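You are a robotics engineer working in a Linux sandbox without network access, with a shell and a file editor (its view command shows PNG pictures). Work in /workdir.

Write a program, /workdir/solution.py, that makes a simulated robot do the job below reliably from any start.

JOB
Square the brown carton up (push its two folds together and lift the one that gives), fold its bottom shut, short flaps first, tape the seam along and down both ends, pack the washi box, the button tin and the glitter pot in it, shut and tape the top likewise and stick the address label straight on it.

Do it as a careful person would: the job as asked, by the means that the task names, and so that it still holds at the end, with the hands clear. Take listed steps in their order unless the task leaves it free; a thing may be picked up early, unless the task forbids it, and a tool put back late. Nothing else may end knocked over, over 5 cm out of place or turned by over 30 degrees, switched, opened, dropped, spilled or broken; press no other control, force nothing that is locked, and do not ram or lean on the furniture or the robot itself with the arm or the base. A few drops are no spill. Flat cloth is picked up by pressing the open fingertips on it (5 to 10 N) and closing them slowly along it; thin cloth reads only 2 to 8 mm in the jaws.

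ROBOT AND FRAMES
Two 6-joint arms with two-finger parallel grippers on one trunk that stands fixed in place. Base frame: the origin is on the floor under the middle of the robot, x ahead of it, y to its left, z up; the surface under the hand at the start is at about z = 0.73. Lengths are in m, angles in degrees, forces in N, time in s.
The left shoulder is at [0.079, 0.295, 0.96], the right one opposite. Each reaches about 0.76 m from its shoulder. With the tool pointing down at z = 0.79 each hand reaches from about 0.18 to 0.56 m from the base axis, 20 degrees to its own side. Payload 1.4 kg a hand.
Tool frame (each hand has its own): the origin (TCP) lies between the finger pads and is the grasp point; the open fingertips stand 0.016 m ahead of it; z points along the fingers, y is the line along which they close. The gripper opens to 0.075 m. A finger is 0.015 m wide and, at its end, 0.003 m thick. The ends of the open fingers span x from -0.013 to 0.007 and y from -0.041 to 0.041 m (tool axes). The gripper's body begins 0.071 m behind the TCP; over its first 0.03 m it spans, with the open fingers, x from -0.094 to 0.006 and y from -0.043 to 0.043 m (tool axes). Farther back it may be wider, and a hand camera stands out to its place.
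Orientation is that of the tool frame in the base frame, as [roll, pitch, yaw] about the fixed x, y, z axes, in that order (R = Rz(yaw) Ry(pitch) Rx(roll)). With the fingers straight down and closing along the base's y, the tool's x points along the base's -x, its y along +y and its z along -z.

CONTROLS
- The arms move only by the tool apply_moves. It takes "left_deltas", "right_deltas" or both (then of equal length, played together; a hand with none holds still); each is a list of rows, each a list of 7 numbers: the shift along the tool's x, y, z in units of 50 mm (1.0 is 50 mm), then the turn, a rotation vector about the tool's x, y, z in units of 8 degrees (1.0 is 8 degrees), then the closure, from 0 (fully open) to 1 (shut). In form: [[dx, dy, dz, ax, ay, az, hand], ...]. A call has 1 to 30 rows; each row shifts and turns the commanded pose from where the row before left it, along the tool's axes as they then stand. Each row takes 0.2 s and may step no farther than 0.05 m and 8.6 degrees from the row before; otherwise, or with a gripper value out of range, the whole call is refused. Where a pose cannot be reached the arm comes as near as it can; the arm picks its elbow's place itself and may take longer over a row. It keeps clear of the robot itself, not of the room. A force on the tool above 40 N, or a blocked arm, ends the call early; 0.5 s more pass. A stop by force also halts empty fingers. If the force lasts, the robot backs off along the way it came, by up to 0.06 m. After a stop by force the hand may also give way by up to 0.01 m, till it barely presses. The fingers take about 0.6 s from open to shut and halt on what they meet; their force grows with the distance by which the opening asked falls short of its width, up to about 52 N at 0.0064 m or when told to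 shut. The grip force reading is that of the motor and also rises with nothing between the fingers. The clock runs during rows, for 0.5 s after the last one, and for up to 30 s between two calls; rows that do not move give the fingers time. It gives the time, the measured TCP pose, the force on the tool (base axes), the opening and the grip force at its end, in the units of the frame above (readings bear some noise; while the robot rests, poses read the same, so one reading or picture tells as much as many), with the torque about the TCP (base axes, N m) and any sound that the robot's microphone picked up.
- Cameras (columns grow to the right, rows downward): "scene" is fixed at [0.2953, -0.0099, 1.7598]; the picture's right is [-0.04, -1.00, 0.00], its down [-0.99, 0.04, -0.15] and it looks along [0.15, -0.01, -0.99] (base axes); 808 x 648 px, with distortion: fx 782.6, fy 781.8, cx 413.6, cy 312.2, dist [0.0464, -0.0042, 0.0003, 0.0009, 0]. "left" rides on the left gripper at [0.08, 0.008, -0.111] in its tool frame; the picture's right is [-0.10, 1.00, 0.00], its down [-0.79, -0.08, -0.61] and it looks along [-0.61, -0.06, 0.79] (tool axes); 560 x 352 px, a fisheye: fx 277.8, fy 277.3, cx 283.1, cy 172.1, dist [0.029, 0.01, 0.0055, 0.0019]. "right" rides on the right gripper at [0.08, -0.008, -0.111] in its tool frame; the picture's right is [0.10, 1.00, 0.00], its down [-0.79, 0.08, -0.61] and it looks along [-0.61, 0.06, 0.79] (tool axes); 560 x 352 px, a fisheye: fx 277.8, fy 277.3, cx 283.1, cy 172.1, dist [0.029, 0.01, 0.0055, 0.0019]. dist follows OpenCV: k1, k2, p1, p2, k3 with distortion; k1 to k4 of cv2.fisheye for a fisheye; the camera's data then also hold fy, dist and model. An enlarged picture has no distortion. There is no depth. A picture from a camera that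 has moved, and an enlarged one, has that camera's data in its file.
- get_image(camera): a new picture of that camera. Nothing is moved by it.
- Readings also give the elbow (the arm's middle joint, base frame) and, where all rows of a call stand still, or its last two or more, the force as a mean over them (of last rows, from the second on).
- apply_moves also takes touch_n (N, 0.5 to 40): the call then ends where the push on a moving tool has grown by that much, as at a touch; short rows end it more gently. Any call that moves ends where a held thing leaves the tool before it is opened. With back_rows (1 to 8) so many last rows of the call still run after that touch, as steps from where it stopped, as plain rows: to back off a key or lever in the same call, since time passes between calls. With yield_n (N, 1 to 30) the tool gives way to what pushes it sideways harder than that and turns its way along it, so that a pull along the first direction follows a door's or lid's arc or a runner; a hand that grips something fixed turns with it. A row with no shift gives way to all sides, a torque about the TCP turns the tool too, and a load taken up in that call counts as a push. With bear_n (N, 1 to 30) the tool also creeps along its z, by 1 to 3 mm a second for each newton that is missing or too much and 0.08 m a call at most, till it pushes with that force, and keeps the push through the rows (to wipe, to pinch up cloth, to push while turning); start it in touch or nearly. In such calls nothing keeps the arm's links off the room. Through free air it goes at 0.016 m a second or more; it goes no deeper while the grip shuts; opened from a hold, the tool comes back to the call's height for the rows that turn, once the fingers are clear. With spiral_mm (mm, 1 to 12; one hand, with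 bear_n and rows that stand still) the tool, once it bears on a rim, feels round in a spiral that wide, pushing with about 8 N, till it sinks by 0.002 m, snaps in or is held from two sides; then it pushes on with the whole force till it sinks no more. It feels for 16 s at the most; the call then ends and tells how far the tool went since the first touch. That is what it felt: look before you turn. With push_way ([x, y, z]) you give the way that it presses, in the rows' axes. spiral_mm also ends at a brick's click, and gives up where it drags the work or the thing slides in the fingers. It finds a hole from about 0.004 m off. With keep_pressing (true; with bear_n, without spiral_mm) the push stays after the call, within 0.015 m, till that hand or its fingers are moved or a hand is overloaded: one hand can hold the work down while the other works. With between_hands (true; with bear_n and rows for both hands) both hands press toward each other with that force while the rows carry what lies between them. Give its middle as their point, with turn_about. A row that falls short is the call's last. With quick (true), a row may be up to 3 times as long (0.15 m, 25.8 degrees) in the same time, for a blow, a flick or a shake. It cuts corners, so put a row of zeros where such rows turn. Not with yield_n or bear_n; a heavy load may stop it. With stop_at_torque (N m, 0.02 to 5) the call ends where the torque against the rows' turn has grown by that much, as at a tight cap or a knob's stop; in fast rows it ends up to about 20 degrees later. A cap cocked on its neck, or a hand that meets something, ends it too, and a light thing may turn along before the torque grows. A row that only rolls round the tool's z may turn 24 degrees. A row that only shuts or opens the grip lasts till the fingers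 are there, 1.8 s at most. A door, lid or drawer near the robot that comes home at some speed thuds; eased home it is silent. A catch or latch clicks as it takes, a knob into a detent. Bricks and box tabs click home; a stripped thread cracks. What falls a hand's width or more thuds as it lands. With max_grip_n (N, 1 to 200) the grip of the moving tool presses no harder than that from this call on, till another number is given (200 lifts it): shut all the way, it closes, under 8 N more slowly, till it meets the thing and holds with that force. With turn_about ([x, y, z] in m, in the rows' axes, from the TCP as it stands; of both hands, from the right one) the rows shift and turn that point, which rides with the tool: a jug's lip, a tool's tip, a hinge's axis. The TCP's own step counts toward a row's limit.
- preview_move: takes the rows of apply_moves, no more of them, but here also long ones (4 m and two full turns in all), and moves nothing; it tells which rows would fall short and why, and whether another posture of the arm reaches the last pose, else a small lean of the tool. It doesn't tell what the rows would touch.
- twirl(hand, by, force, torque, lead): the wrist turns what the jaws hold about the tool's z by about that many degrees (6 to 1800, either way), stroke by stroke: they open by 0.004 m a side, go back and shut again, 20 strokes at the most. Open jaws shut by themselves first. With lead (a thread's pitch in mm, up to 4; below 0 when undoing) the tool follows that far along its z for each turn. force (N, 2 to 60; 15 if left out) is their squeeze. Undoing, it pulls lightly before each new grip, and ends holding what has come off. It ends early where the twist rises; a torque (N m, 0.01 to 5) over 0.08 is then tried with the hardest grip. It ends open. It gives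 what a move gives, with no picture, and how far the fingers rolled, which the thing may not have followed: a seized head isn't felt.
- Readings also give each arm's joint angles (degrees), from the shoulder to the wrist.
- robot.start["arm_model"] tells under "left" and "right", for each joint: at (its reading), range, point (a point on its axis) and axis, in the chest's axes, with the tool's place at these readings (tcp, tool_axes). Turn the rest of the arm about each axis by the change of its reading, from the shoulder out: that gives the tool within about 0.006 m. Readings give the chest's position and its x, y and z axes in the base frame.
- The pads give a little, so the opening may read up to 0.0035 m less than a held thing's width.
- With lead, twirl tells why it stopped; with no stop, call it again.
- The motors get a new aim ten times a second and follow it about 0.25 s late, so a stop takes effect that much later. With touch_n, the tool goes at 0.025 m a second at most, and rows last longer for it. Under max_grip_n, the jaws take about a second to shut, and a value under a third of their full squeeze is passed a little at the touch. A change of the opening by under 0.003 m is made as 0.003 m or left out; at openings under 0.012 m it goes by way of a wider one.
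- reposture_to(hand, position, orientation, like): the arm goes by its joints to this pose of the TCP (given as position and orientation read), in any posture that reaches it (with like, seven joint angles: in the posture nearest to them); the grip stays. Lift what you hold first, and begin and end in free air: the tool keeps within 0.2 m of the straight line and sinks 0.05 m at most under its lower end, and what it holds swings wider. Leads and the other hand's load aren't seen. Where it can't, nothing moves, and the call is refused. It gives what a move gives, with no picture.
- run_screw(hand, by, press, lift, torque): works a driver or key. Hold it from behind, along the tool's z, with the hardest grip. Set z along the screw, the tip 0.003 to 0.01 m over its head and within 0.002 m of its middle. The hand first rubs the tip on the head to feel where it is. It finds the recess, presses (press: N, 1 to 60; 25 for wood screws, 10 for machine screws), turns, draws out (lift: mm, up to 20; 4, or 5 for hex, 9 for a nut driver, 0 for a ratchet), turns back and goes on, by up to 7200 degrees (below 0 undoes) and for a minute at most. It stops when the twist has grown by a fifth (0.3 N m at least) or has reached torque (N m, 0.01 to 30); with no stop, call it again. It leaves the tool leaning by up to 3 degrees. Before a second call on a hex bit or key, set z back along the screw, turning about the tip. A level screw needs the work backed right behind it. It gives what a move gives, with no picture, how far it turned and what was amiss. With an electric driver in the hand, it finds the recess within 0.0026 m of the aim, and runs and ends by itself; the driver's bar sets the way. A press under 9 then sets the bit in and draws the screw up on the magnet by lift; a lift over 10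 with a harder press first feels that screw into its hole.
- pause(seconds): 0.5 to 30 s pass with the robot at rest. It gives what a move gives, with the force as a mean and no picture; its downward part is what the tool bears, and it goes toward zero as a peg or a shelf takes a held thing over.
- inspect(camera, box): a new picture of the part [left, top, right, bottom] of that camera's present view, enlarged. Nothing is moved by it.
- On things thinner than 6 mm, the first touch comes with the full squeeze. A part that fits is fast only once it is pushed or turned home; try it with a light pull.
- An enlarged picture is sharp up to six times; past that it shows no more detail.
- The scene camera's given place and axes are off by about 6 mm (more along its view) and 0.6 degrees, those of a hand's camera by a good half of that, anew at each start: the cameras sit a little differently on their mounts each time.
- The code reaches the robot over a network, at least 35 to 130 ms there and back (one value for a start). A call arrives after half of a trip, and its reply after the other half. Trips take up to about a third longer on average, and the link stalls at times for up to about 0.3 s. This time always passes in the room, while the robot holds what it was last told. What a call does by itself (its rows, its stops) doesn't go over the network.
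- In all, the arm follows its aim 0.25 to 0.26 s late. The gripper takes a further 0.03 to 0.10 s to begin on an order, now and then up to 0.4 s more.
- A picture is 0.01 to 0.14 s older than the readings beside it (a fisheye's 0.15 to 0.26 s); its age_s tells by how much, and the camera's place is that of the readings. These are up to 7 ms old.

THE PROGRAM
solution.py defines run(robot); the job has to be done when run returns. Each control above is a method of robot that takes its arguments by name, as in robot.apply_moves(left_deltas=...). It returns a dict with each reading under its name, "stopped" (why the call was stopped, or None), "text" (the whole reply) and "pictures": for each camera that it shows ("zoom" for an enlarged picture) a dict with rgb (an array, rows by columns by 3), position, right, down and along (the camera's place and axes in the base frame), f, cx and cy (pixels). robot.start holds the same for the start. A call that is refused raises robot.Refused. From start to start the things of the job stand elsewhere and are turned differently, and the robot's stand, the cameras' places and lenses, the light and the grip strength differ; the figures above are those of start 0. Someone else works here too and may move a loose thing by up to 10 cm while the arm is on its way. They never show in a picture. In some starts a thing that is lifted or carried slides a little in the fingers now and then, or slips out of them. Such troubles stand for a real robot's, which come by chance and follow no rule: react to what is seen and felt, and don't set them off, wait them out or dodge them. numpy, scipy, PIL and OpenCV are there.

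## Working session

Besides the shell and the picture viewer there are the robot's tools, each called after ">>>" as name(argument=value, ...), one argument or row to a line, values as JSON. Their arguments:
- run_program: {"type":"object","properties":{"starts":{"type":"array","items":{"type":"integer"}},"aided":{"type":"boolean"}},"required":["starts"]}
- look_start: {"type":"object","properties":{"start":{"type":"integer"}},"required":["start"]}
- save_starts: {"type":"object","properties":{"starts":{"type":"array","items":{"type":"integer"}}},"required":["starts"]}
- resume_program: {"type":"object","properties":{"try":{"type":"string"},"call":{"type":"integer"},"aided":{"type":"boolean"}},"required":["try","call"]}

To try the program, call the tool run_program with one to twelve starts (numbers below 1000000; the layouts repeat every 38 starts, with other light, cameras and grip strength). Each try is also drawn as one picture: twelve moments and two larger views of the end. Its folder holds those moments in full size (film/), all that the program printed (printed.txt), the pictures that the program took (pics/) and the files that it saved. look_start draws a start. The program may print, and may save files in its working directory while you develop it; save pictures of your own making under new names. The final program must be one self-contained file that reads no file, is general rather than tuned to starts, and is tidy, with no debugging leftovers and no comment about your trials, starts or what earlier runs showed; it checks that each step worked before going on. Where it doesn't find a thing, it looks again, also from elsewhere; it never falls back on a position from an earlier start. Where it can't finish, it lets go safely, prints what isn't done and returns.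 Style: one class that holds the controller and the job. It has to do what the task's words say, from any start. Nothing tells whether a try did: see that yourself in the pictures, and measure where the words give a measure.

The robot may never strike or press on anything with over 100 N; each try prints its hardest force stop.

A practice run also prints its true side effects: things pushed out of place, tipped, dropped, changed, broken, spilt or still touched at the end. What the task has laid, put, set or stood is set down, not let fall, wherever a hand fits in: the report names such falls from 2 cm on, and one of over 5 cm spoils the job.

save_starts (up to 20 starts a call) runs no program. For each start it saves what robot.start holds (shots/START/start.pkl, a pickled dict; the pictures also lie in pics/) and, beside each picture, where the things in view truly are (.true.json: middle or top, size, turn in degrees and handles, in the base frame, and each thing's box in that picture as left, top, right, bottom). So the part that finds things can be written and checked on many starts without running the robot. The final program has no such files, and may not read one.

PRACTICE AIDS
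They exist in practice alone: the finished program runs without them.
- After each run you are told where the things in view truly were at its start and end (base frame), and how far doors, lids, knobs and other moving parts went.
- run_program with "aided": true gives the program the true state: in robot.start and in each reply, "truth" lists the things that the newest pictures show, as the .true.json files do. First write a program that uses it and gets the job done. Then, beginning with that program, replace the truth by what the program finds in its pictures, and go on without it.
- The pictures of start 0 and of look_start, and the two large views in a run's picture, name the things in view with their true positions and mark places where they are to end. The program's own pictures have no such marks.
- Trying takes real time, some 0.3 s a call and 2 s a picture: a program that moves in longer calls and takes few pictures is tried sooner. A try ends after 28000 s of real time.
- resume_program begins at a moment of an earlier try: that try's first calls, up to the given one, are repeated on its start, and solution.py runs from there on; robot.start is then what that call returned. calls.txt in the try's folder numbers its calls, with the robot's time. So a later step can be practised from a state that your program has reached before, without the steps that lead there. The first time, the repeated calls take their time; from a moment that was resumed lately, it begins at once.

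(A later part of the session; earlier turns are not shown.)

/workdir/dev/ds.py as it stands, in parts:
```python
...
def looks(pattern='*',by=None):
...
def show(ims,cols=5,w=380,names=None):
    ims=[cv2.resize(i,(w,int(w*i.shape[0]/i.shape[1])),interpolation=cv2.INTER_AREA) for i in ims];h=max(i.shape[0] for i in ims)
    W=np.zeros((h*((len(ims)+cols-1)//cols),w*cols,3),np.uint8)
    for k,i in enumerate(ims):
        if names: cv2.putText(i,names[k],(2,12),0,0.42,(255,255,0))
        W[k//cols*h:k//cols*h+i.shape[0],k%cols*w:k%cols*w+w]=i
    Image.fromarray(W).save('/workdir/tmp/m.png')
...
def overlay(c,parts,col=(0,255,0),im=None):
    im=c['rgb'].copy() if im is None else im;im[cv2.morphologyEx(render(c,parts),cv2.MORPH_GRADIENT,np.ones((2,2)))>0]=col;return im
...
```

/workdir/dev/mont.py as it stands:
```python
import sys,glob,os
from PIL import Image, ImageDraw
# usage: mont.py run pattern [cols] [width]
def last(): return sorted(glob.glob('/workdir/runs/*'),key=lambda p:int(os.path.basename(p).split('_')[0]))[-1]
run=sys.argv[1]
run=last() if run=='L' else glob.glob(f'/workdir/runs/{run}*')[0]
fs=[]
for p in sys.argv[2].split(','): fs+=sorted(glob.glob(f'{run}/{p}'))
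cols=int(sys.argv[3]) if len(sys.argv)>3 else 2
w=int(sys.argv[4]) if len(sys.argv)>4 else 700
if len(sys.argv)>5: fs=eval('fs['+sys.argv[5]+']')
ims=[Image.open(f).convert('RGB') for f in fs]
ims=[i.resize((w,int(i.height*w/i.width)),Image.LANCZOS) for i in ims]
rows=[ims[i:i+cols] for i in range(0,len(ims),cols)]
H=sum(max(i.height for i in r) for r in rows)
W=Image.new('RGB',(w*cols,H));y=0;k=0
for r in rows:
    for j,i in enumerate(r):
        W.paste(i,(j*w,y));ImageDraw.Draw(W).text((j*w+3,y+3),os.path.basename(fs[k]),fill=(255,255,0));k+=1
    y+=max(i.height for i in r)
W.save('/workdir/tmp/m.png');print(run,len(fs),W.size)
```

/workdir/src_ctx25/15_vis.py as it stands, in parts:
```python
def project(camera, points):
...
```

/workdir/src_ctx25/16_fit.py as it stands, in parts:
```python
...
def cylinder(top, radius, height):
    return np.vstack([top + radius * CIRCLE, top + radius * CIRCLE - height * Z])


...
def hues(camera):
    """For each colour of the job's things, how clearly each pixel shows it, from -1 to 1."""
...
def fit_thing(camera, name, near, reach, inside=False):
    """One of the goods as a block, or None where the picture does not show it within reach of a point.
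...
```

>>> run_program(
  starts=[255,262,265,266,267,268,269,270,271,272,273,274],
  aided=true,
)

```text
start 255: the program ran to its end; ended at 1446 s after 799 calls; force stops 0; side effects: none; picture: runs/159_start255/film.png
truly, at the start (base frame, m): washi box middle [0.71, 0.138, 0.75], turned 107.0 degrees; brown carton inside top [0.455, -0.198, 0.813], turned -81.0 degrees; button tin middle [0.646, 0.067, 0.752], turned 120.0 degrees; glitter pot middle [0.615, 0.151, 0.761], turned 110.0 degrees; address label middle [0.521, 0.069, 0.811], turned 110.0 degrees; brown carton left bottom flap middle [0.408, -0.176, 0.738], turned to 0.0 degrees (shut 90.0, open 0.0); brown carton front bottom flap middle [0.409, -0.206, 0.732], turned to 0.0 degrees (shut 90.0, open 0.0); brown carton left wall middle [0.491, -0.162, 0.738], turned to 2.0 degrees (shut 90.0, open 0.0); label feeder middle [0.496, 0.06, 0.773], turned 110.0 degrees; brown carton back bottom flap middle [0.435, -0.364, 0.741], turned to 0.0 degrees (shut 90.0, open 0.0); brown carton left top flap middle [0.575, -0.148, 0.738], turned to 0.0 degrees (shut 90.0, open 0.0); brown carton back wall middle [0.522, -0.349, 0.741], turned to 178.0 degrees (shut 90.0, open 0.0); brown carton front top flap middle [0.584, -0.177, 0.732], turned to 0.0 degrees (shut 90.0, open 0.0); card mat middle [0.588, 0.093, 0.733], turned 110.0 degrees
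truly, at the end (base frame, m): brown carton middle [0.533, -0.243, 0.78], turned -113.0 degrees; washi box middle [0.49, -0.195, 0.751], turned -117.0 degrees; address label middle [0.443, -0.204, 0.83], turned 160.0 degrees; label feeder middle [0.497, 0.062, 0.773], turned 110.0 degrees
truly, parts that move: brown carton left bottom flap turns from 90 (shut) to 0 (open) degrees: 0 at the start, 0 to 165.8 on the way, 89.7 at the end; brown carton front bottom flap turns from 90 (shut) to 0 (open) degrees: 0 at the start, -1.5 to 90.6 on the way, 90 at the end; brown carton left wall turns from 90 (shut) to 0 (open) degrees: 2 at the start, 2 to 135 on the way, 88 at the end; brown carton back bottom flap turns from 90 (shut) to 0 (open) degrees: 0 at the start, -21 to 90.4 on the way, 90 at the end; brown carton left top flap turns from 90 (shut) to 0 (open) degrees: 0 at the start, 0 to 116.1 on the way, 89.9 at the end; brown carton back wall turns from 90 (shut) to 0 (open) degrees: 178 at the start, 45 to 178 on the way, 92 at the end; brown carton front top flap turns from 90 (shut) to 0 (open) degrees: 0 at the start, -5.1 to 90.3 on the way, 90.2 at the end; brown carton back top flap turns from 90 (shut) to 0 (open) degrees: 0 at the start, -6 to 90.3 on the way, 90.2 at the end

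start 262: the program ran to its end; ended at 1833 s after 917 calls; force stops 1, the hardest at 40 N; side effects: none; picture: runs/159_start262/film.png
truly, at the start (base frame, m): brown carton middle [0.463, -0.236, 0.732], turned -88.0 degrees; washi box middle [0.615, 0.149, 0.75], turned 87.0 degrees; brown carton inside top [0.421, -0.238, 0.813], turned -88.0 degrees; button tin middle [0.53, 0.104, 0.752], turned 100.0 degrees; glitter pot middle [0.53, 0.194, 0.761], turned 90.0 degrees; address label middle [0.413, 0.15, 0.811], turned 90.0 degrees; brown carton left bottom flap middle [0.377, -0.209, 0.738], turned to 0.0 degrees (shut 90.0, open 0.0); brown carton front bottom flap middle [0.375, -0.239, 0.732], turned to 0.0 degrees (shut 90.0, open 0.0); brown carton left wall middle [0.462, -0.206, 0.738], turned to 2.0 degrees (shut 90.0, open 0.0); label feeder middle [0.387, 0.15, 0.773], turned 90.0 degrees; brown carton back bottom flap middle [0.38, -0.399, 0.741], turned to 0.0 degrees (shut 90.0, open 0.0); brown carton left top flap middle [0.547, -0.203, 0.738], turned to 0.0 degrees (shut 90.0, open 0.0); brown carton front top flap middle [0.552, -0.233, 0.732], turned to 0.0 degrees (shut 90.0, open 0.0); brown carton back wall middle [0.469, -0.396, 0.741], turned to 178.0 degrees (shut 90.0, open 0.0); card mat middle [0.485, 0.149, 0.733], turned 90.0 degrees; brown carton back top flap middle [0.558, -0.393, 0.741], turned to 0.0 degrees (shut 90.0, open 0.0)
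truly, at the end (base frame, m): brown carton middle [0.534, -0.123, 0.78], turned -75.0 degrees; washi box middle [0.472, -0.105, 0.751], turned 106.0 degrees; address label middle [0.433, -0.161, 0.83], turned 13.0 degrees; label feeder middle [0.387, 0.15, 0.773], turned 90.0 degrees; card mat middle [0.485, 0.149, 0.733], turned 90.0 degrees; brown carton left wall middle [0.427, -0.038, 0.78], turned to 88.2 degrees (shut 90.0, open 0.0)
truly, parts that move: brown carton left bottom flap turns from 90 (shut) to 0 (open) degrees: 0 at the start, 0 to 161.8 on the way, 89.7 at the end; brown carton front bottom flap turns from 90 (shut) to 0 (open) degrees: 0 at the start, 0 to 91.3 on the way, 90 at the end; brown carton left wall turns from 90 (shut) to 0 (open) degrees: 2 at the start, 2 to 135 on the way, 88.2 at the end; brown carton back bottom flap turns from 90 (shut) to 0 (open) degrees: 0 at the start, -13.2 to 91.4 on the way, 90 at the end; brown carton left top flap turns from 90 (shut) to 0 (open) degrees: 0 at the start, -1.4 to 128.3 on the way, 89.9 at the end; brown carton front top flap turns from 90 (shut) to 0 (open) degrees: 0 at the start, -4.8 to 90.3 on the way, 90 at the end; brown carton back wall turns from 90 (shut) to 0 (open) degrees: 178 at the start, 45 to 178 on the way, 91.8 at the end; brown carton back top flap turns from 90 (shut) to 0 (open) degrees: 0 at the start, -5.7 to 90.3 on the way, 90.2 at the end

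start 265: the program ran to its end; ended at 1385 s after 723 calls; force stops 0; side effects: none; picture: runs/159_start265/film.png
truly, at the start (base frame, m): brown carton middle [0.388, -0.04, 0.732], turned -112.0 degrees; washi box middle [0.453, 0.176, 0.75], turned -15.0 degrees; brown carton inside top [0.349, -0.025, 0.813], turned -112.0 degrees; button tin middle [0.425, 0.269, 0.752], turned -2.0 degrees; glitter pot middle [0.514, 0.251, 0.761], turned -12.0 degrees; address label middle [0.493, 0.374, 0.811], turned -12.0 degrees; label feeder middle [0.498, 0.4, 0.773], turned -12.0 degrees; card mat middle [0.478, 0.304, 0.733], turned -12.0 degrees; brown carton left bottom flap middle [0.32, 0.019, 0.738], turned to 0.0 degrees (shut 90.0, open 0.0); brown carton front bottom flap middle [0.305, -0.007, 0.732], turned to 0.0 degrees (shut 90.0, open 0.0); brown carton left wall middle [0.399, -0.012, 0.738], turned to 2.0 degrees (shut 90.0, open 0.0); brown carton back bottom flap middle [0.246, -0.156, 0.741], turned to 0.0 degrees (shut 90.0, open 0.0); brown carton back wall middle [0.328, -0.189, 0.741], turned to 178.0 degrees (shut 90.0, open 0.0); brown carton right bottom flap middle [0.238, -0.185, 0.735], turned to -0.0 degrees (shut 90.0, open 0.0); brown carton right wall middle [0.317, -0.217, 0.735], turned to 2.0 degrees (shut 90.0, open 0.0); brown carton left top flap middle [0.478, -0.044, 0.738], turned to 0.0 degrees (shut 90.0, open 0.0)
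truly, at the end (base frame, m): brown carton middle [0.473, -0.096, 0.78], turned -56.0 degrees; glitter pot middle [0.372, -0.147, 0.761], turned 125.0 degrees; address label middle [0.382, -0.161, 0.83], turned -145.0 degrees; label feeder middle [0.498, 0.4, 0.773], turned -12.0 degrees; card mat middle [0.479, 0.304, 0.733], turned -12.0 degrees; brown carton left wall middle [0.344, -0.051, 0.78], turned to 88.1 degrees (shut 90.0, open 0.0); brown carton left top flap middle [0.368, -0.084, 0.824], turned to 90.0 degrees (shut 90.0, open 0.0)
truly, parts that move: brown carton left bottom flap turns from 90 (shut) to 0 (open) degrees: 0 at the start, 0 to 165.4 on the way, 89.7 at the end; brown carton front bottom flap turns from 90 (shut) to 0 (open) degrees: 0 at the start, -6.6 to 90.6 on the way, 90 at the end; brown carton left wall turns from 90 (shut) to 0 (open) degrees: 2 at the start, 2 to 135 on the way, 88.1 at the end; brown carton back bottom flap turns from 90 (shut) to 0 (open) degrees: 0 at the start, -17.1 to 90.6 on the way, 90 at the end; brown carton back wall turns from 90 (shut) to 0 (open) degrees: 178 at the start, 45 to 178 on the way, 91.9 at the end; brown carton right bottom flap turns from 90 (shut) to 0 (open) degrees: -0 at the start, -0 to 147.1 on the way, 89.7 at the end; brown carton right wall turns from 90 (shut) to 0 (open) degrees: 2 at the start, 2 to 135 on the way, 88.1 at the end; brown carton left top flap turns from 90 (shut) to 0 (open) degrees: 0 at the start, 0 to 113.1 on the way, 90 at the end

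start 266: the program ran to its end; ended at 1549 s after 832 calls; force stops 0; side effects: none; picture: runs/159_start266/film.png
truly, at the start (base frame, m): brown carton middle [0.472, -0.069, 0.732], turned -83.0 degrees; washi box middle [0.386, 0.161, 0.75], turned -55.0 degrees; brown carton inside top [0.43, -0.075, 0.813], turned -83.0 degrees; button tin middle [0.426, 0.249, 0.752], turned -42.0 degrees; glitter pot middle [0.481, 0.178, 0.761], turned -52.0 degrees; address label middle [0.546, 0.285, 0.811], turned -52.0 degrees; brown carton left bottom flap middle [0.384, -0.05, 0.738], turned to 0.0 degrees (shut 90.0, open 0.0); brown carton front bottom flap middle [0.384, -0.081, 0.732], turned to 0.0 degrees (shut 90.0, open 0.0); brown carton back bottom flap middle [0.404, -0.239, 0.741], turned to 0.0 degrees (shut 90.0, open 0.0); brown carton left wall middle [0.468, -0.04, 0.738], turned to 2.0 degrees (shut 90.0, open 0.0); brown carton back wall middle [0.492, -0.228, 0.741], turned to 178.0 degrees (shut 90.0, open 0.0); brown carton left top flap middle [0.553, -0.029, 0.738], turned to 0.0 degrees (shut 90.0, open 0.0); brown carton front top flap middle [0.56, -0.058, 0.732], turned to 0.0 degrees (shut 90.0, open 0.0); brown carton back top flap middle [0.581, -0.217, 0.741], turned to 0.0 degrees (shut 90.0, open 0.0); card mat middle [0.489, 0.241, 0.733], turned -52.0 degrees; label feeder middle [0.566, 0.301, 0.773], turned -52.0 degrees
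truly, at the end (base frame, m): brown carton middle [0.51, -0.095, 0.78], turned -57.0 degrees; glitter pot middle [0.42, -0.16, 0.758], turned -25.0 degrees; address label middle [0.413, -0.161, 0.83], turned -147.0 degrees; card mat middle [0.489, 0.241, 0.733], turned -52.0 degrees; label feeder middle [0.567, 0.301, 0.773], turned -52.0 degrees; brown carton left wall middle [0.382, -0.049, 0.78], turned to 87.8 degrees (shut 90.0, open 0.0)
truly, parts that move: brown carton left bottom flap turns from 90 (shut) to 0 (open) degrees: 0 at the start, 0 to 160.3 on the way, 89.7 at the end; brown carton front bottom flap turns from 90 (shut) to 0 (open) degrees: 0 at the start, -3.7 to 90.5 on the way, 90 at the end; brown carton back bottom flap turns from 90 (shut) to 0 (open) degrees: 0 at the start, -19.5 to 90.4 on the way, 90 at the end; brown carton left wall turns from 90 (shut) to 0 (open) degrees: 2 at the start, 2 to 135 on the way, 87.8 at the end; brown carton back wall turns from 90 (shut) to 0 (open) degrees: 178 at the start, 45 to 178 on the way, 92.2 at the end; brown carton left top flap turns from 90 (shut) to 0 (open) degrees: 0 at the start, 0 to 114.7 on the way, 89.9 at the end; brown carton front top flap turns from 90 (shut) to 0 (open) degrees: 0 at the start, -6.1 to 90.3 on the way, 90.2 at the end; brown carton back top flap turns from 90 (shut) to 0 (open) degrees: 0 at the start, -5 to 90.3 on the way, 90.2 at the end

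start 267: the program ran to its end; ended at 738 s after 411 calls; force stops 0; side effects: none; picture: runs/159_start267/film.png
truly, at the start (base frame, m): brown carton middle [0.34, -0.098, 0.732], turned -87.0 degrees; washi box middle [0.506, 0.154, 0.75], turned 65.0 degrees; brown carton inside top [0.298, -0.1, 0.813], turned -87.0 degrees; button tin middle [0.411, 0.144, 0.752], turned 78.0 degrees; glitter pot middle [0.445, 0.228, 0.761], turned 68.0 degrees; address label middle [0.319, 0.23, 0.811], turned 68.0 degrees; label feeder middle [0.295, 0.24, 0.773], turned 68.0 degrees; card mat middle [0.386, 0.203, 0.733], turned 68.0 degrees; brown carton left wall middle [0.338, -0.067, 0.738], turned to 2.0 degrees (shut 90.0, open 0.0); brown carton left bottom flap middle [0.253, -0.073, 0.738], turned to 0.0 degrees (shut 90.0, open 0.0); brown carton front bottom flap middle [0.251, -0.103, 0.732], turned to 0.0 degrees (shut 90.0, open 0.0); brown carton left top flap middle [0.423, -0.062, 0.738], turned to 0.0 degrees (shut 90.0, open 0.0); brown carton front top flap middle [0.429, -0.092, 0.732], turned to 0.0 degrees (shut 90.0, open 0.0); brown carton back wall middle [0.349, -0.257, 0.741], turned to 178.0 degrees (shut 90.0, open 0.0); brown carton back bottom flap middle [0.261, -0.262, 0.741], turned to 0.0 degrees (shut 90.0, open 0.0); brown carton back top flap middle [0.438, -0.252, 0.741], turned to 0.0 degrees (shut 90.0, open 0.0)
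truly, at the end (base frame, m): brown carton middle [0.301, -0.344, 0.78], turned 91.0 degrees; washi box middle [0.366, -0.367, 0.751], turned -87.0 degrees; brown carton inside top [0.382, -0.343, 0.738], turned 91.0 degrees; button tin middle [0.361, -0.267, 0.754], turned 59.0 degrees; glitter pot middle [0.445, 0.228, 0.761], turned 68.0 degrees; address label middle [0.319, 0.23, 0.811], turned 68.0 degrees; label feeder middle [0.295, 0.24, 0.773], turned 68.0 degrees; card mat middle [0.386, 0.203, 0.733], turned 68.0 degrees; brown carton front top flap middle [0.3, -0.344, 0.869], turned to -0.7 degrees (shut 90.0, open 0.0); brown carton left top flap middle [0.384, -0.452, 0.865], turned to -0.0 degrees (shut 90.0, open 0.0)
truly, parts that move: brown carton left wall turns from 90 (shut) to 0 (open) degrees: 2 at the start, 2 to 135 on the way, 87.7 at the end; brown carton left bottom flap turns from 90 (shut) to 0 (open) degrees: 0 at the start, 0 to 163.9 on the way, 90.1 at the end; brown carton front bottom flap turns from 90 (shut) to 0 (open) degrees: 0 at the start, -1.5 to 90.5 on the way, 90.4 at the end; brown carton left top flap turns from 90 (shut) to 0 (open) degrees: 0 at the start, 0 to 0 on the way, -0 at the end; brown carton front top flap turns from 90 (shut) to 0 (open) degrees: 0 at the start, -1.6 to 3.9 on the way, -0.7 at the end; brown carton back wall turns from 90 (shut) to 0 (open) degrees: 178 at the start, 45 to 178 on the way, 92.3 at the end; brown carton back bottom flap turns from 90 (shut) to 0 (open) degrees: 0 at the start, -19.7 to 90.4 on the way, 90.3 at the end; brown carton back top flap turns from 90 (shut) to 0 (open) degrees: 0 at the start, -2.3 to 2.7 on the way, -0.9 at the end
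STOP the button tin is out of reach

start 268: the program ran to its end; ended at 1436 s after 754 calls; force stops 0; side effects: none; picture: runs/159_start268/film.png
truly, at the start (base frame, m): brown carton middle [0.5, -0.183, 0.732], turned -79.0 degrees; washi box middle [0.45, 0.092, 0.75], turned -80.0 degrees; brown carton inside top [0.459, -0.191, 0.813], turned -79.0 degrees; button tin middle [0.523, 0.155, 0.752], turned -67.0 degrees; glitter pot middle [0.543, 0.067, 0.761], turned -77.0 degrees; address label middle [0.647, 0.137, 0.811], turned -77.0 degrees; brown carton left bottom flap middle [0.411, -0.17, 0.738], turned to 0.0 degrees (shut 90.0, open 0.0); brown carton front bottom flap middle [0.413, -0.2, 0.732], turned to 0.0 degrees (shut 90.0, open 0.0); brown carton left wall middle [0.494, -0.153, 0.738], turned to 2.0 degrees (shut 90.0, open 0.0); brown carton back bottom flap middle [0.444, -0.357, 0.741], turned to 0.0 degrees (shut 90.0, open 0.0); card mat middle [0.577, 0.121, 0.733], turned -77.0 degrees; brown carton left top flap middle [0.578, -0.137, 0.738], turned to 0.0 degrees (shut 90.0, open 0.0); brown carton back wall middle [0.531, -0.339, 0.741], turned to 178.0 degrees (shut 90.0, open 0.0); brown carton front top flap middle [0.587, -0.165, 0.732], turned to 0.0 degrees (shut 90.0, open 0.0); label feeder middle [0.673, 0.143, 0.773], turned -77.0 degrees
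truly, at the end (base frame, m): brown carton middle [0.542, -0.11, 0.78], turned -62.0 degrees; glitter pot middle [0.439, -0.161, 0.759], turned -114.0 degrees; address label middle [0.442, -0.17, 0.83], turned -153.0 degrees
truly, parts that move: brown carton left bottom flap turns from 90 (shut) to 0 (open) degrees: 0 at the start, 0 to 158.7 on the way, 89.7 at the end; brown carton front bottom flap turns from 90 (shut) to 0 (open) degrees: 0 at the start, -1.5 to 90.5 on the way, 90 at the end; brown carton left wall turns from 90 (shut) to 0 (open) degrees: 2 at the start, 2 to 135 on the way, 87.9 at the end; brown carton back bottom flap turns from 90 (shut) to 0 (open) degrees: 0 at the start, -20.4 to 90.4 on the way, 90 at the end; brown carton left top flap turns from 90 (shut) to 0 (open) degrees: 0 at the start, -0.1 to 115.6 on the way, 89.9 at the end; brown carton back wall turns from 90 (shut) to 0 (open) degrees: 178 at the start, 45 to 178 on the way, 92.1 at the end; brown carton front top flap turns from 90 (shut) to 0 (open) degrees: 0 at the start, -4.4 to 90.3 on the way, 90.2 at the end; brown carton back top flap turns from 90 (shut) to 0 (open) degrees: 0 at the start, -3.8 to 90.3 on the way, 90.2 at the end

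start 269: the program ran to its end; ended at 1693 s after 875 calls; force stops 0; side effects: none; picture: runs/159_start269/film.png
truly, at the start (base frame, m): brown carton middle [0.478, -0.199, 0.732], turned -78.0 degrees; washi box middle [0.681, 0.235, 0.75], turned 132.0 degrees; brown carton inside top [0.437, -0.208, 0.813], turned -78.0 degrees; button tin middle [0.653, 0.143, 0.752], turned 145.0 degrees; glitter pot middle [0.589, 0.206, 0.761], turned 135.0 degrees; address label middle [0.539, 0.091, 0.811], turned 135.0 degrees; brown carton left bottom flap middle [0.388, -0.188, 0.738], turned to 0.0 degrees (shut 90.0, open 0.0); brown carton front bottom flap middle [0.391, -0.218, 0.732], turned to 0.0 degrees (shut 90.0, open 0.0); label feeder middle [0.521, 0.073, 0.773], turned 135.0 degrees; brown carton left wall middle [0.471, -0.17, 0.738], turned to 2.0 degrees (shut 90.0, open 0.0); brown carton back bottom flap middle [0.425, -0.375, 0.741], turned to 0.0 degrees (shut 90.0, open 0.0); brown carton left top flap middle [0.554, -0.152, 0.738], turned to 0.0 degrees (shut 90.0, open 0.0); brown carton back wall middle [0.512, -0.356, 0.741], turned to 178.0 degrees (shut 90.0, open 0.0); brown carton front top flap middle [0.565, -0.18, 0.732], turned to 0.0 degrees (shut 90.0, open 0.0); card mat middle [0.59, 0.143, 0.733], turned 135.0 degrees; brown carton back top flap middle [0.599, -0.337, 0.741], turned to 0.0 degrees (shut 90.0, open 0.0)
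truly, at the end (base frame, m): brown carton middle [0.555, -0.168, 0.78], turned -70.0 degrees; washi box middle [0.497, -0.172, 0.75], turned -69.0 degrees; address label middle [0.448, -0.213, 0.83], turned -163.0 degrees; label feeder middle [0.521, 0.074, 0.773], turned 135.0 degrees
truly, parts that move: brown carton left bottom flap turns from 90 (shut) to 0 (open) degrees: 0 at the start, 0 to 161 on the way, 89.7 at the end; brown carton front bottom flap turns from 90 (shut) to 0 (open) degrees: 0 at the start, -1.5 to 90.9 on the way, 90 at the end; brown carton left wall turns from 90 (shut) to 0 (open) degrees: 2 at the start, 2 to 135 on the way, 87.7 at the end; brown carton back bottom flap turns from 90 (shut) to 0 (open) degrees: 0 at the start, -20.4 to 90.7 on the way, 90 at the end; brown carton left top flap turns from 90 (shut) to 0 (open) degrees: 0 at the start, 0 to 110.8 on the way, 89.9 at the end; brown carton back wall turns from 90 (shut) to 0 (open) degrees: 178 at the start, 45 to 178 on the way, 92.3 at the end; brown carton front top flap turns from 90 (shut) to 0 (open) degrees: 0 at the start, -2.2 to 90.3 on the way, 90.1 at the end; brown carton back top flap turns from 90 (shut) to 0 (open) degrees: 0 at the start, -9.2 to 90.3 on the way, 90.2 at the end

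start 270: the program ran to its end; ended at 2425 s after 1422 calls; force stops 1, the hardest at 41 N; side effects: none; picture: runs/159_start270/film.png
truly, at the start (base frame, m): brown carton middle [0.491, -0.227, 0.732], turned -67.0 degrees; washi box middle [0.673, 0.046, 0.75], turned 78.0 degrees; brown carton inside top [0.452, -0.243, 0.813], turned -67.0 degrees; button tin middle [0.582, 0.015, 0.752], turned 91.0 degrees; glitter pot middle [0.596, 0.104, 0.761], turned 81.0 degrees; address label middle [0.474, 0.078, 0.811], turned 81.0 degrees; label feeder middle [0.448, 0.082, 0.773], turned 81.0 degrees; brown carton left bottom flap middle [0.401, -0.232, 0.738], turned to 0.0 degrees (shut 90.0, open 0.0); brown carton front bottom flap middle [0.409, -0.262, 0.732], turned to 0.0 degrees (shut 90.0, open 0.0); brown carton left wall middle [0.479, -0.199, 0.738], turned to 2.0 degrees (shut 90.0, open 0.0); brown carton back bottom flap middle [0.471, -0.409, 0.741], turned to 0.0 degrees (shut 90.0, open 0.0); card mat middle [0.545, 0.067, 0.733], turned 81.0 degrees; brown carton left top flap middle [0.557, -0.166, 0.738], turned to 0.0 degrees (shut 90.0, open 0.0); brown carton back wall middle [0.553, -0.374, 0.741], turned to 178.0 degrees (shut 90.0, open 0.0); brown carton front top flap middle [0.573, -0.192, 0.732], turned to 0.0 degrees (shut 90.0, open 0.0); brown carton back top flap middle [0.635, -0.34, 0.741], turned to 0.0 degrees (shut 90.0, open 0.0)
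truly, at the end (base frame, m): brown carton middle [0.542, -0.184, 0.78], turned -75.0 degrees; washi box middle [0.486, -0.176, 0.75], turned -80.0 degrees; brown carton inside top [0.463, -0.205, 0.738], turned -75.0 degrees; address label middle [0.431, -0.206, 0.831], turned 13.0 degrees; label feeder middle [0.448, 0.082, 0.773], turned 81.0 degrees
truly, parts that move: brown carton left bottom flap turns from 90 (shut) to 0 (open) degrees: 0 at the start, 0 to 161.2 on the way, 89.7 at the end; brown carton front bottom flap turns from 90 (shut) to 0 (open) degrees: 0 at the start, -2 to 90.5 on the way, 90 at the end; brown carton left wall turns from 90 (shut) to 0 (open) degrees: 2 at the start, 2 to 135 on the way, 91.2 at the end; brown carton back bottom flap turns from 90 (shut) to 0 (open) degrees: 0 at the start, -21.8 to 90.5 on the way, 90 at the end; brown carton left top flap turns from 90 (shut) to 0 (open) degrees: 0 at the start, 0 to 113.5 on the way, 89.8 at the end; brown carton back wall turns from 90 (shut) to 0 (open) degrees: 178 at the start, 45 to 178 on the way, 88.8 at the end; brown carton front top flap turns from 90 (shut) to 0 (open) degrees: 0 at the start, -3.8 to 90.3 on the way, 89.9 at the end; brown carton back top flap turns from 90 (shut) to 0 (open) degrees: 0 at the start, -1.8 to 90.3 on the way, 90.1 at the end

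start 271: the program ran to its end; ended at 1298 s after 695 calls; force stops 0; side effects: none; picture: runs/159_start271/film.png
truly, at the start (base frame, m): washi box middle [0.311, 0.07, 0.75], turned -56.0 degrees; brown carton inside top [0.377, -0.153, 0.813], turned -106.0 degrees; button tin middle [0.353, 0.157, 0.752], turned -43.0 degrees; glitter pot middle [0.406, 0.084, 0.761], turned -53.0 degrees; address label middle [0.473, 0.19, 0.811], turned -53.0 degrees; brown carton left bottom flap middle [0.343, -0.112, 0.738], turned to 0.0 degrees (shut 90.0, open 0.0); brown carton front bottom flap middle [0.332, -0.14, 0.732], turned to 0.0 degrees (shut 90.0, open 0.0); brown carton left wall middle [0.425, -0.135, 0.738], turned to 2.0 degrees (shut 90.0, open 0.0); brown carton back bottom flap middle [0.288, -0.294, 0.741], turned to 0.0 degrees (shut 90.0, open 0.0); brown carton back wall middle [0.374, -0.318, 0.741], turned to 178.0 degrees (shut 90.0, open 0.0); brown carton left top flap middle [0.507, -0.158, 0.738], turned to 0.0 degrees (shut 90.0, open 0.0); brown carton front top flap middle [0.503, -0.188, 0.732], turned to 0.0 degrees (shut 90.0, open 0.0); card mat middle [0.416, 0.147, 0.733], turned -53.0 degrees; brown carton back top flap middle [0.459, -0.342, 0.741], turned to 0.0 degrees (shut 90.0, open 0.0); label feeder middle [0.494, 0.206, 0.773], turned -53.0 degrees; carton leaflet middle [0.718, -0.218, 0.863], turned -87.0 degrees
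truly, at the end (base frame, m): brown carton middle [0.5, -0.128, 0.78], turned -62.0 degrees; washi box middle [0.438, -0.132, 0.751], turned -62.0 degrees; brown carton inside top [0.427, -0.166, 0.738], turned -62.0 degrees; button tin middle [0.486, -0.225, 0.753], turned -91.0 degrees; glitter pot middle [0.398, -0.177, 0.759], turned -93.0 degrees; address label middle [0.395, -0.184, 0.83], turned -152.0 degrees; label feeder middle [0.494, 0.206, 0.773], turned -53.0 degrees; card mat middle [0.416, 0.147, 0.733], turned -53.0 degrees
truly, parts that move: brown carton left bottom flap turns from 90 (shut) to 0 (open) degrees: 0 at the start, 0 to 161 on the way, 89.7 at the end; brown carton front bottom flap turns from 90 (shut) to 0 (open) degrees: 0 at the start, -1.7 to 90.5 on the way, 90 at the end; brown carton left wall turns from 90 (shut) to 0 (open) degrees: 2 at the start, 2 to 135 on the way, 87.8 at the end; brown carton back bottom flap turns from 90 (shut) to 0 (open) degrees: 0 at the start, -18.3 to 90.4 on the way, 90 at the end; brown carton back wall turns from 90 (shut) to 0 (open) degrees: 178 at the start, 45 to 178 on the way, 92.2 at the end; brown carton left top flap turns from 90 (shut) to 0 (open) degrees: 0 at the start, 0 to 113.4 on the way, 89.9 at the end; brown carton front top flap turns from 90 (shut) to 0 (open) degrees: 0 at the start, -6.4 to 90.3 on the way, 90.2 at the end; brown carton back top flap turns from 90 (shut) to 0 (open) degrees: 0 at the start, -4.3 to 90.3 on the way, 90.2 at the end

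start 272: the program ran to its end; ended at 1781 s after 878 calls; force stops 0; side effects: none; picture: runs/159_start272/film.png
truly, at the start (base frame, m): washi box middle [0.489, 0.069, 0.75], turned 1.0 degrees; brown carton inside top [0.435, -0.102, 0.813], turned -88.0 degrees; button tin middle [0.438, 0.15, 0.752], turned 14.0 degrees; glitter pot middle [0.528, 0.157, 0.761], turned 4.0 degrees; address label middle [0.475, 0.27, 0.811], turned 4.0 degrees; brown carton left bottom flap middle [0.391, -0.074, 0.738], turned to 0.0 degrees (shut 90.0, open 0.0); brown carton front bottom flap middle [0.388, -0.104, 0.732], turned to 0.0 degrees (shut 90.0, open 0.0); brown carton left wall middle [0.476, -0.07, 0.738], turned to 2.0 degrees (shut 90.0, open 0.0); label feeder middle [0.473, 0.296, 0.773], turned 4.0 degrees; brown carton back bottom flap middle [0.395, -0.264, 0.741], turned to 0.0 degrees (shut 90.0, open 0.0); card mat middle [0.48, 0.198, 0.733], turned 4.0 degrees; brown carton right bottom flap middle [0.4, -0.294, 0.735], turned to -0.0 degrees (shut 90.0, open 0.0); brown carton back wall middle [0.484, -0.26, 0.741], turned to 178.0 degrees (shut 90.0, open 0.0); brown carton left top flap middle [0.561, -0.067, 0.738], turned to 0.0 degrees (shut 90.0, open 0.0); brown carton right wall middle [0.485, -0.29, 0.735], turned to 2.0 degrees (shut 90.0, open 0.0); brown carton front top flap middle [0.566, -0.097, 0.732], turned to 0.0 degrees (shut 90.0, open 0.0)
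truly, at the end (base frame, m): brown carton middle [0.413, -0.114, 0.78], turned 42.0 degrees; brown carton inside top [0.468, -0.174, 0.738], turned 42.0 degrees; glitter pot middle [0.448, -0.148, 0.759], turned -91.0 degrees; address label middle [0.498, -0.2, 0.83], turned -49.0 degrees; label feeder middle [0.473, 0.296, 0.773], turned 4.0 degrees; card mat middle [0.48, 0.199, 0.733], turned 4.0 degrees
truly, parts that move: brown carton left bottom flap turns from 90 (shut) to 0 (open) degrees: 0 at the start, 0 to 164.1 on the way, 89.7 at the end; brown carton front bottom flap turns from 90 (shut) to 0 (open) degrees: 0 at the start, -4.9 to 90.5 on the way, 90 at the end; brown carton left wall turns from 90 (shut) to 0 (open) degrees: 2 at the start, 2 to 135 on the way, 88.1 at the end; brown carton back bottom flap turns from 90 (shut) to 0 (open) degrees: 0 at the start, -19.6 to 90.4 on the way, 90 at the end; brown carton right bottom flap turns from 90 (shut) to 0 (open) degrees: -0 at the start, -0 to 148 on the way, 89.7 at the end; brown carton back wall turns from 90 (shut) to 0 (open) degrees: 178 at the start, 45 to 178 on the way, 91.9 at the end; brown carton left top flap turns from 90 (shut) to 0 (open) degrees: 0 at the start, 0 to 117.2 on the way, 89.8 at the end; brown carton right wall turns from 90 (shut) to 0 (open) degrees: 2 at the start, 2 to 135 on the way, 88.1 at the end

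start 273: the program ran to its end; ended at 1471 s after 763 calls; force stops 0; side effects: none; picture: runs/159_start273/film.png
truly, at the start (base frame, m): brown carton middle [0.5, -0.198, 0.732], turned -92.0 degrees; washi box middle [0.453, -0.01, 0.75], turned -28.0 degrees; brown carton inside top [0.458, -0.197, 0.813], turned -92.0 degrees; button tin middle [0.449, 0.086, 0.752], turned -15.0 degrees; glitter pot middle [0.53, 0.047, 0.761], turned -25.0 degrees; address label middle [0.54, 0.172, 0.811], turned -25.0 degrees; brown carton front bottom flap middle [0.412, -0.196, 0.732], turned to 0.0 degrees (shut 90.0, open 0.0); brown carton left bottom flap middle [0.416, -0.166, 0.738], turned to 0.0 degrees (shut 90.0, open 0.0); brown carton back bottom flap middle [0.407, -0.356, 0.741], turned to 0.0 degrees (shut 90.0, open 0.0); brown carton left wall middle [0.501, -0.168, 0.738], turned to 2.0 degrees (shut 90.0, open 0.0); brown carton back wall middle [0.496, -0.358, 0.741], turned to 178.0 degrees (shut 90.0, open 0.0); brown carton left top flap middle [0.586, -0.171, 0.738], turned to 0.0 degrees (shut 90.0, open 0.0); brown carton front top flap middle [0.589, -0.201, 0.732], turned to 0.0 degrees (shut 90.0, open 0.0); brown carton back top flap middle [0.585, -0.361, 0.741], turned to 0.0 degrees (shut 90.0, open 0.0); card mat middle [0.509, 0.107, 0.733], turned -25.0 degrees; label feeder middle [0.551, 0.195, 0.773], turned -25.0 degrees
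truly, at the end (base frame, m): brown carton middle [0.49, -0.273, 0.78], turned -145.0 degrees; washi box middle [0.475, -0.208, 0.751], turned 38.0 degrees; brown carton inside top [0.443, -0.207, 0.738], turned -145.0 degrees; button tin middle [0.397, -0.265, 0.753], turned -140.0 degrees; glitter pot middle [0.427, -0.178, 0.759], turned -155.0 degrees; address label middle [0.426, -0.179, 0.83], turned -55.0 degrees; label feeder middle [0.552, 0.196, 0.773], turned -25.0 degrees; card mat middle [0.51, 0.107, 0.733], turned -25.0 degrees
truly, parts that move: brown carton front bottom flap turns from 90 (shut) to 0 (open) degrees: 0 at the start, -1.5 to 91.1 on the way, 90 at the end; brown carton left bottom flap turns from 90 (shut) to 0 (open) degrees: 0 at the start, 0 to 158.8 on the way, 89.7 at the end; brown carton back bottom flap turns from 90 (shut) to 0 (open) degrees: 0 at the start, -18.1 to 91.1 on the way, 90 at the end; brown carton left wall turns from 90 (shut) to 0 (open) degrees: 2 at the start, 2 to 135 on the way, 91.9 at the end; brown carton back wall turns from 90 (shut) to 0 (open) degrees: 178 at the start, 45 to 178 on the way, 88.1 at the end; brown carton left top flap turns from 90 (shut) to 0 (open) degrees: 0 at the start, 0 to 111.9 on the way, 89.9 at the end; brown carton front top flap turns from 90 (shut) to 0 (open) degrees: 0 at the start, -1.8 to 90.3 on the way, 90.1 at the end; brown carton back top flap turns from 90 (shut) to 0 (open) degrees: 0 at the start, -0.8 to 90.3 on the way, 90.2 at the end

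start 274: the program ran to its end; ended at 1388 s after 753 calls; force stops 0; side effects: none; picture: runs/159_start274/film.png
truly, at the start (base frame, m): brown carton middle [0.479, -0.084, 0.732], turned -68.0 degrees; washi box middle [0.396, 0.226, 0.75], turned -104.0 degrees; brown carton inside top [0.44, -0.1, 0.813], turned -68.0 degrees; button tin middle [0.488, 0.254, 0.752], turned -91.0 degrees; glitter pot middle [0.471, 0.166, 0.761], turned -101.0 degrees; address label middle [0.595, 0.188, 0.811], turned -101.0 degrees; brown carton left bottom flap middle [0.389, -0.088, 0.738], turned to 0.0 degrees (shut 90.0, open 0.0); brown carton front bottom flap middle [0.397, -0.118, 0.732], turned to 0.0 degrees (shut 90.0, open 0.0); brown carton left wall middle [0.467, -0.056, 0.738], turned to 2.0 degrees (shut 90.0, open 0.0); card mat middle [0.524, 0.201, 0.733], turned -101.0 degrees; brown carton back bottom flap middle [0.457, -0.266, 0.741], turned to 0.0 degrees (shut 90.0, open 0.0); brown carton left top flap middle [0.546, -0.024, 0.738], turned to 0.0 degrees (shut 90.0, open 0.0); label feeder middle [0.62, 0.183, 0.773], turned -101.0 degrees; brown carton back wall middle [0.539, -0.232, 0.741], turned to 178.0 degrees (shut 90.0, open 0.0); brown carton front top flap middle [0.561, -0.05, 0.732], turned to 0.0 degrees (shut 90.0, open 0.0)
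truly, at the end (base frame, m): brown carton middle [0.529, -0.087, 0.78], turned -58.0 degrees; brown carton inside top [0.46, -0.13, 0.738], turned -58.0 degrees; glitter pot middle [0.419, -0.165, 0.754], turned 119.0 degrees; address label middle [0.435, -0.162, 0.83], turned -147.0 degrees; card mat middle [0.525, 0.201, 0.733], turned -101.0 degrees; brown carton left wall middle [0.401, -0.038, 0.78], turned to 88.4 degrees (shut 90.0, open 0.0)
truly, parts that move: brown carton left bottom flap turns from 90 (shut) to 0 (open) degrees: 0 at the start, 0 to 161.5 on the way, 89.7 at the end; brown carton front bottom flap turns from 90 (shut) to 0 (open) degrees: 0 at the start, -1.5 to 90.6 on the way, 90 at the end; brown carton left wall turns from 90 (shut) to 0 (open) degrees: 2 at the start, 2 to 135 on the way, 88.4 at the end; brown carton back bottom flap turns from 90 (shut) to 0 (open) degrees: 0 at the start, -14.5 to 90.5 on the way, 90 at the end; brown carton left top flap turns from 90 (shut) to 0 (open) degrees: 0 at the start, 0 to 112.1 on the way, 89.9 at the end; brown carton back wall turns from 90 (shut) to 0 (open) degrees: 178 at the start, 45 to 178 on the way, 91.6 at the end; brown carton front top flap turns from 90 (shut) to 0 (open) degrees: 0 at the start, -2.2 to 90.3 on the way, 90.2 at the end; brown carton back top flap turns from 90 (shut) to 0 (open) degrees: 0 at the start, -2.5 to 90.3 on the way, 90.2 at the end
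```

```bash
cd /workdir && export OMP_NUM_THREADS=1 && cat dev/keep.sh && dev/keep.sh 2>&1 | tail -3; cat dev/sm; cat dev/lg2; ls runs/159_start267; tail -60 runs/159_start267/printed.txt | cut -c1-220
```

```text
#!/bin/bash
# copy the pictures and look records of new runs to data/
cd /workdir; mkdir -p data
for d in runs/*; do b=$(basename $d); [ -s $d/looks.pkl ] && [ -d $d/pics ] && [ ! -d data/$b ] && { mkdir data/$b; cp $d/looks.pkl $d/pics/* data/$b/; }; done; du -sh data
7.0G	data
#!/bin/bash
# summary of a run's log: dev/sm 076_start13 [pattern]
cd /workdir; sed 's/\[ */[/g; s/  */ /g; s/-999/?/g; s/array//g; s/np.float64//g' runs/$1/log.txt | grep -E "${2:-^ (carton|trouble|held|eye|gun|taped|thing|packed|recover|draw|label|LABEL)|stopped|out of|leant}" | grep -v "recover:" | cut -c1-${3:-170}
#!/bin/bash
# dev/lg2 RUN FROM TO [width]
cd /workdir; sed 's/\[ */[/g; s/  */ /g; s/-999/?/g; s/^ //' runs/$1/log.txt | awk -v a=$2 -v b=$3 '$1~/^[0-9]+$/{p=($1>=a&&$1<=b)} p' | cut -c1-${4:-125}
calls.txt
film
film.png
log.txt
looks.pkl
pics
printed.txt
solution.py
state.pkl
STOP the button tin is out of reach
```

```bash
cd /workdir && dev/sm 159_start267 | tail -42; python3 dev/mont.py 159_start267 "film/*" 4 420
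```

```text
 carton B [422 -147] 16 86 [88 90 52 54] err [1 0] 1.2
 gun flat [304 -646] 26 err [7 8 0] 1 0
 carton B [422 -147] 16 87 [88 90 52 54] err [1 0] 1.0
 held [0 1] -0.2 err [-2 2] 1.5
 gun flat [307 -648] 23 err [10 6 0] -2 0
 carton B [421 -138] 17 87 [90 90 90 90] err [2 0] 1.4
 taped True [1.0, 1.0, 1.0] 0
 carton B [416 -152] -45 88 [90 90 90 90] err [-4 -1] 0.3
 carton B [417 -154] 47 88 [86 90 90 90] err [-2 4] 1.9
 carton B [423 -146] 14 87 [90 90 90 88] err [0 5] 0.9
 gun flat [299 -644] 24 err [9 9 0] 0 0
 carton B [423 -146] 14 87 [90 90 90 90] err [1 5] 0.8
 held [6 -1] 0.2 err [-4 4] 1.4
 gun flat [299 -646] 22 err [9 7 0] -2 0
 carton B [428 -149] 15 87 [82 90 90 90] err [-1 4] 1.1
 taped True [1.0, 1.0, 1.0] 0
 carton B [428 -149] 15 87 [82 90 90 90] err [-1 4] 1.0
 carton T [400 -336] 3 90 [0 0 2 0] err [-1 5] 0.5
 label [317 231] 68 0.54 err [-2 1 0] -0.3
 thing washi scene [505 156] 0.84 err [-1 2 0] 
 thing glitte scene [441 229] 0.63 err [-4 1 0] 
 thing button scene [409 146] 0.76 err [-2 2 0] 
 carton T [400 -337] 3 90 [0 2 2 0] err [-1 4] 0.5
 thing washi fishe [512 152] 0.94 err [6 -2 0] 
 carton T [400 -337] 3 90 [0 2 2 0] err [-1 4] 0.5
 thing washi fishe [367 -124] 0.94 err [-2 -3 0] 
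 carton T [392 -337] 3 90 [0 2 0 0] err [-1 5] 0.7
 thing washi scene None 0.09 err None 4
 thing washi fishe [372 -357] 0.7 err [-3 10 0] 1 4
 packed washi box True
 label [317 231] 68 0.58 err [-2 1 0] -0.0
 thing glitte scene [442 230] 0.65 err [-3 2 0] 
 thing button scene [408 146] 0.75 err [-3 2 0] 
 carton T [392 -337] 3 90 [0 2 0 0] err [-1 5] 0.6
 thing button fishe [409 138] 0.91 err [-2 -6 0] 
403 728 set_down:gr r [361 -258 759] e [0 11 9] [4 0 0] F [-2 1 2] o 64 m 45 right hand out of reach, approached as far as the arm can:row 1 (row 1: the arm can't take th
 carton T [381 -338] 1 90 [0 2 0 0] err [-1 5] 0.3
 thing button scene [149 55] 0.68 err [-212 322 -2] 
 packed button tin False
 carton T [381 -337] 1 90 [0 0 0 0] err [-2 6] 0.0
 draw near button tin [149 55 762] 0
 recover
/workdir/runs/159_start267 12 (1680, 786)
```

```bash
cd /workdir && export OMP_NUM_THREADS=1 && cat > tmp/t267.py <<'E'
exec(open('/workdir/dev/ds.py').read())
L=[d for d in looks('159*267') if d['n']>400]
ims=[]
for d in L:
    print(d['name'],d['by'][:3])
    if 'is_packed' in d['by'][:2] and 'find_carton' not in d['by'][:2]:
        c=d['camera'];r=fit_thing(c,'button tin',np.array([.408,.146,.768]),.25);print(r)
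        ims+=[overlay(c,[cylinder(r.top,.026,.032)]),np.uint8(np.dstack([hues(c)['button tin']*127+128]*3))]
        u=project(c,r.top).astype(int);print(c['tints'][u[1]-3:u[1]+3,u[0]-3:u[0]+3].mean((0,1)),c['rgb'][u[1],u[0]])
show(ims,2,600)
E
python3 tmp/t267.py
```

```text
159/267:409 ['find_carton', 'find_carton', 'is_packed']
159/267:410 ['is_packed', 'is_packed', 'pack']
Block(top=array([0.15 , 0.056, 0.768]), yaw=0, size=(0.052, 0.052, 0.032))
[-0.347 -0.156 -0.408] [19 54 52]
159/267:411 ['find_carton', 'find_carton', 'pack']
```

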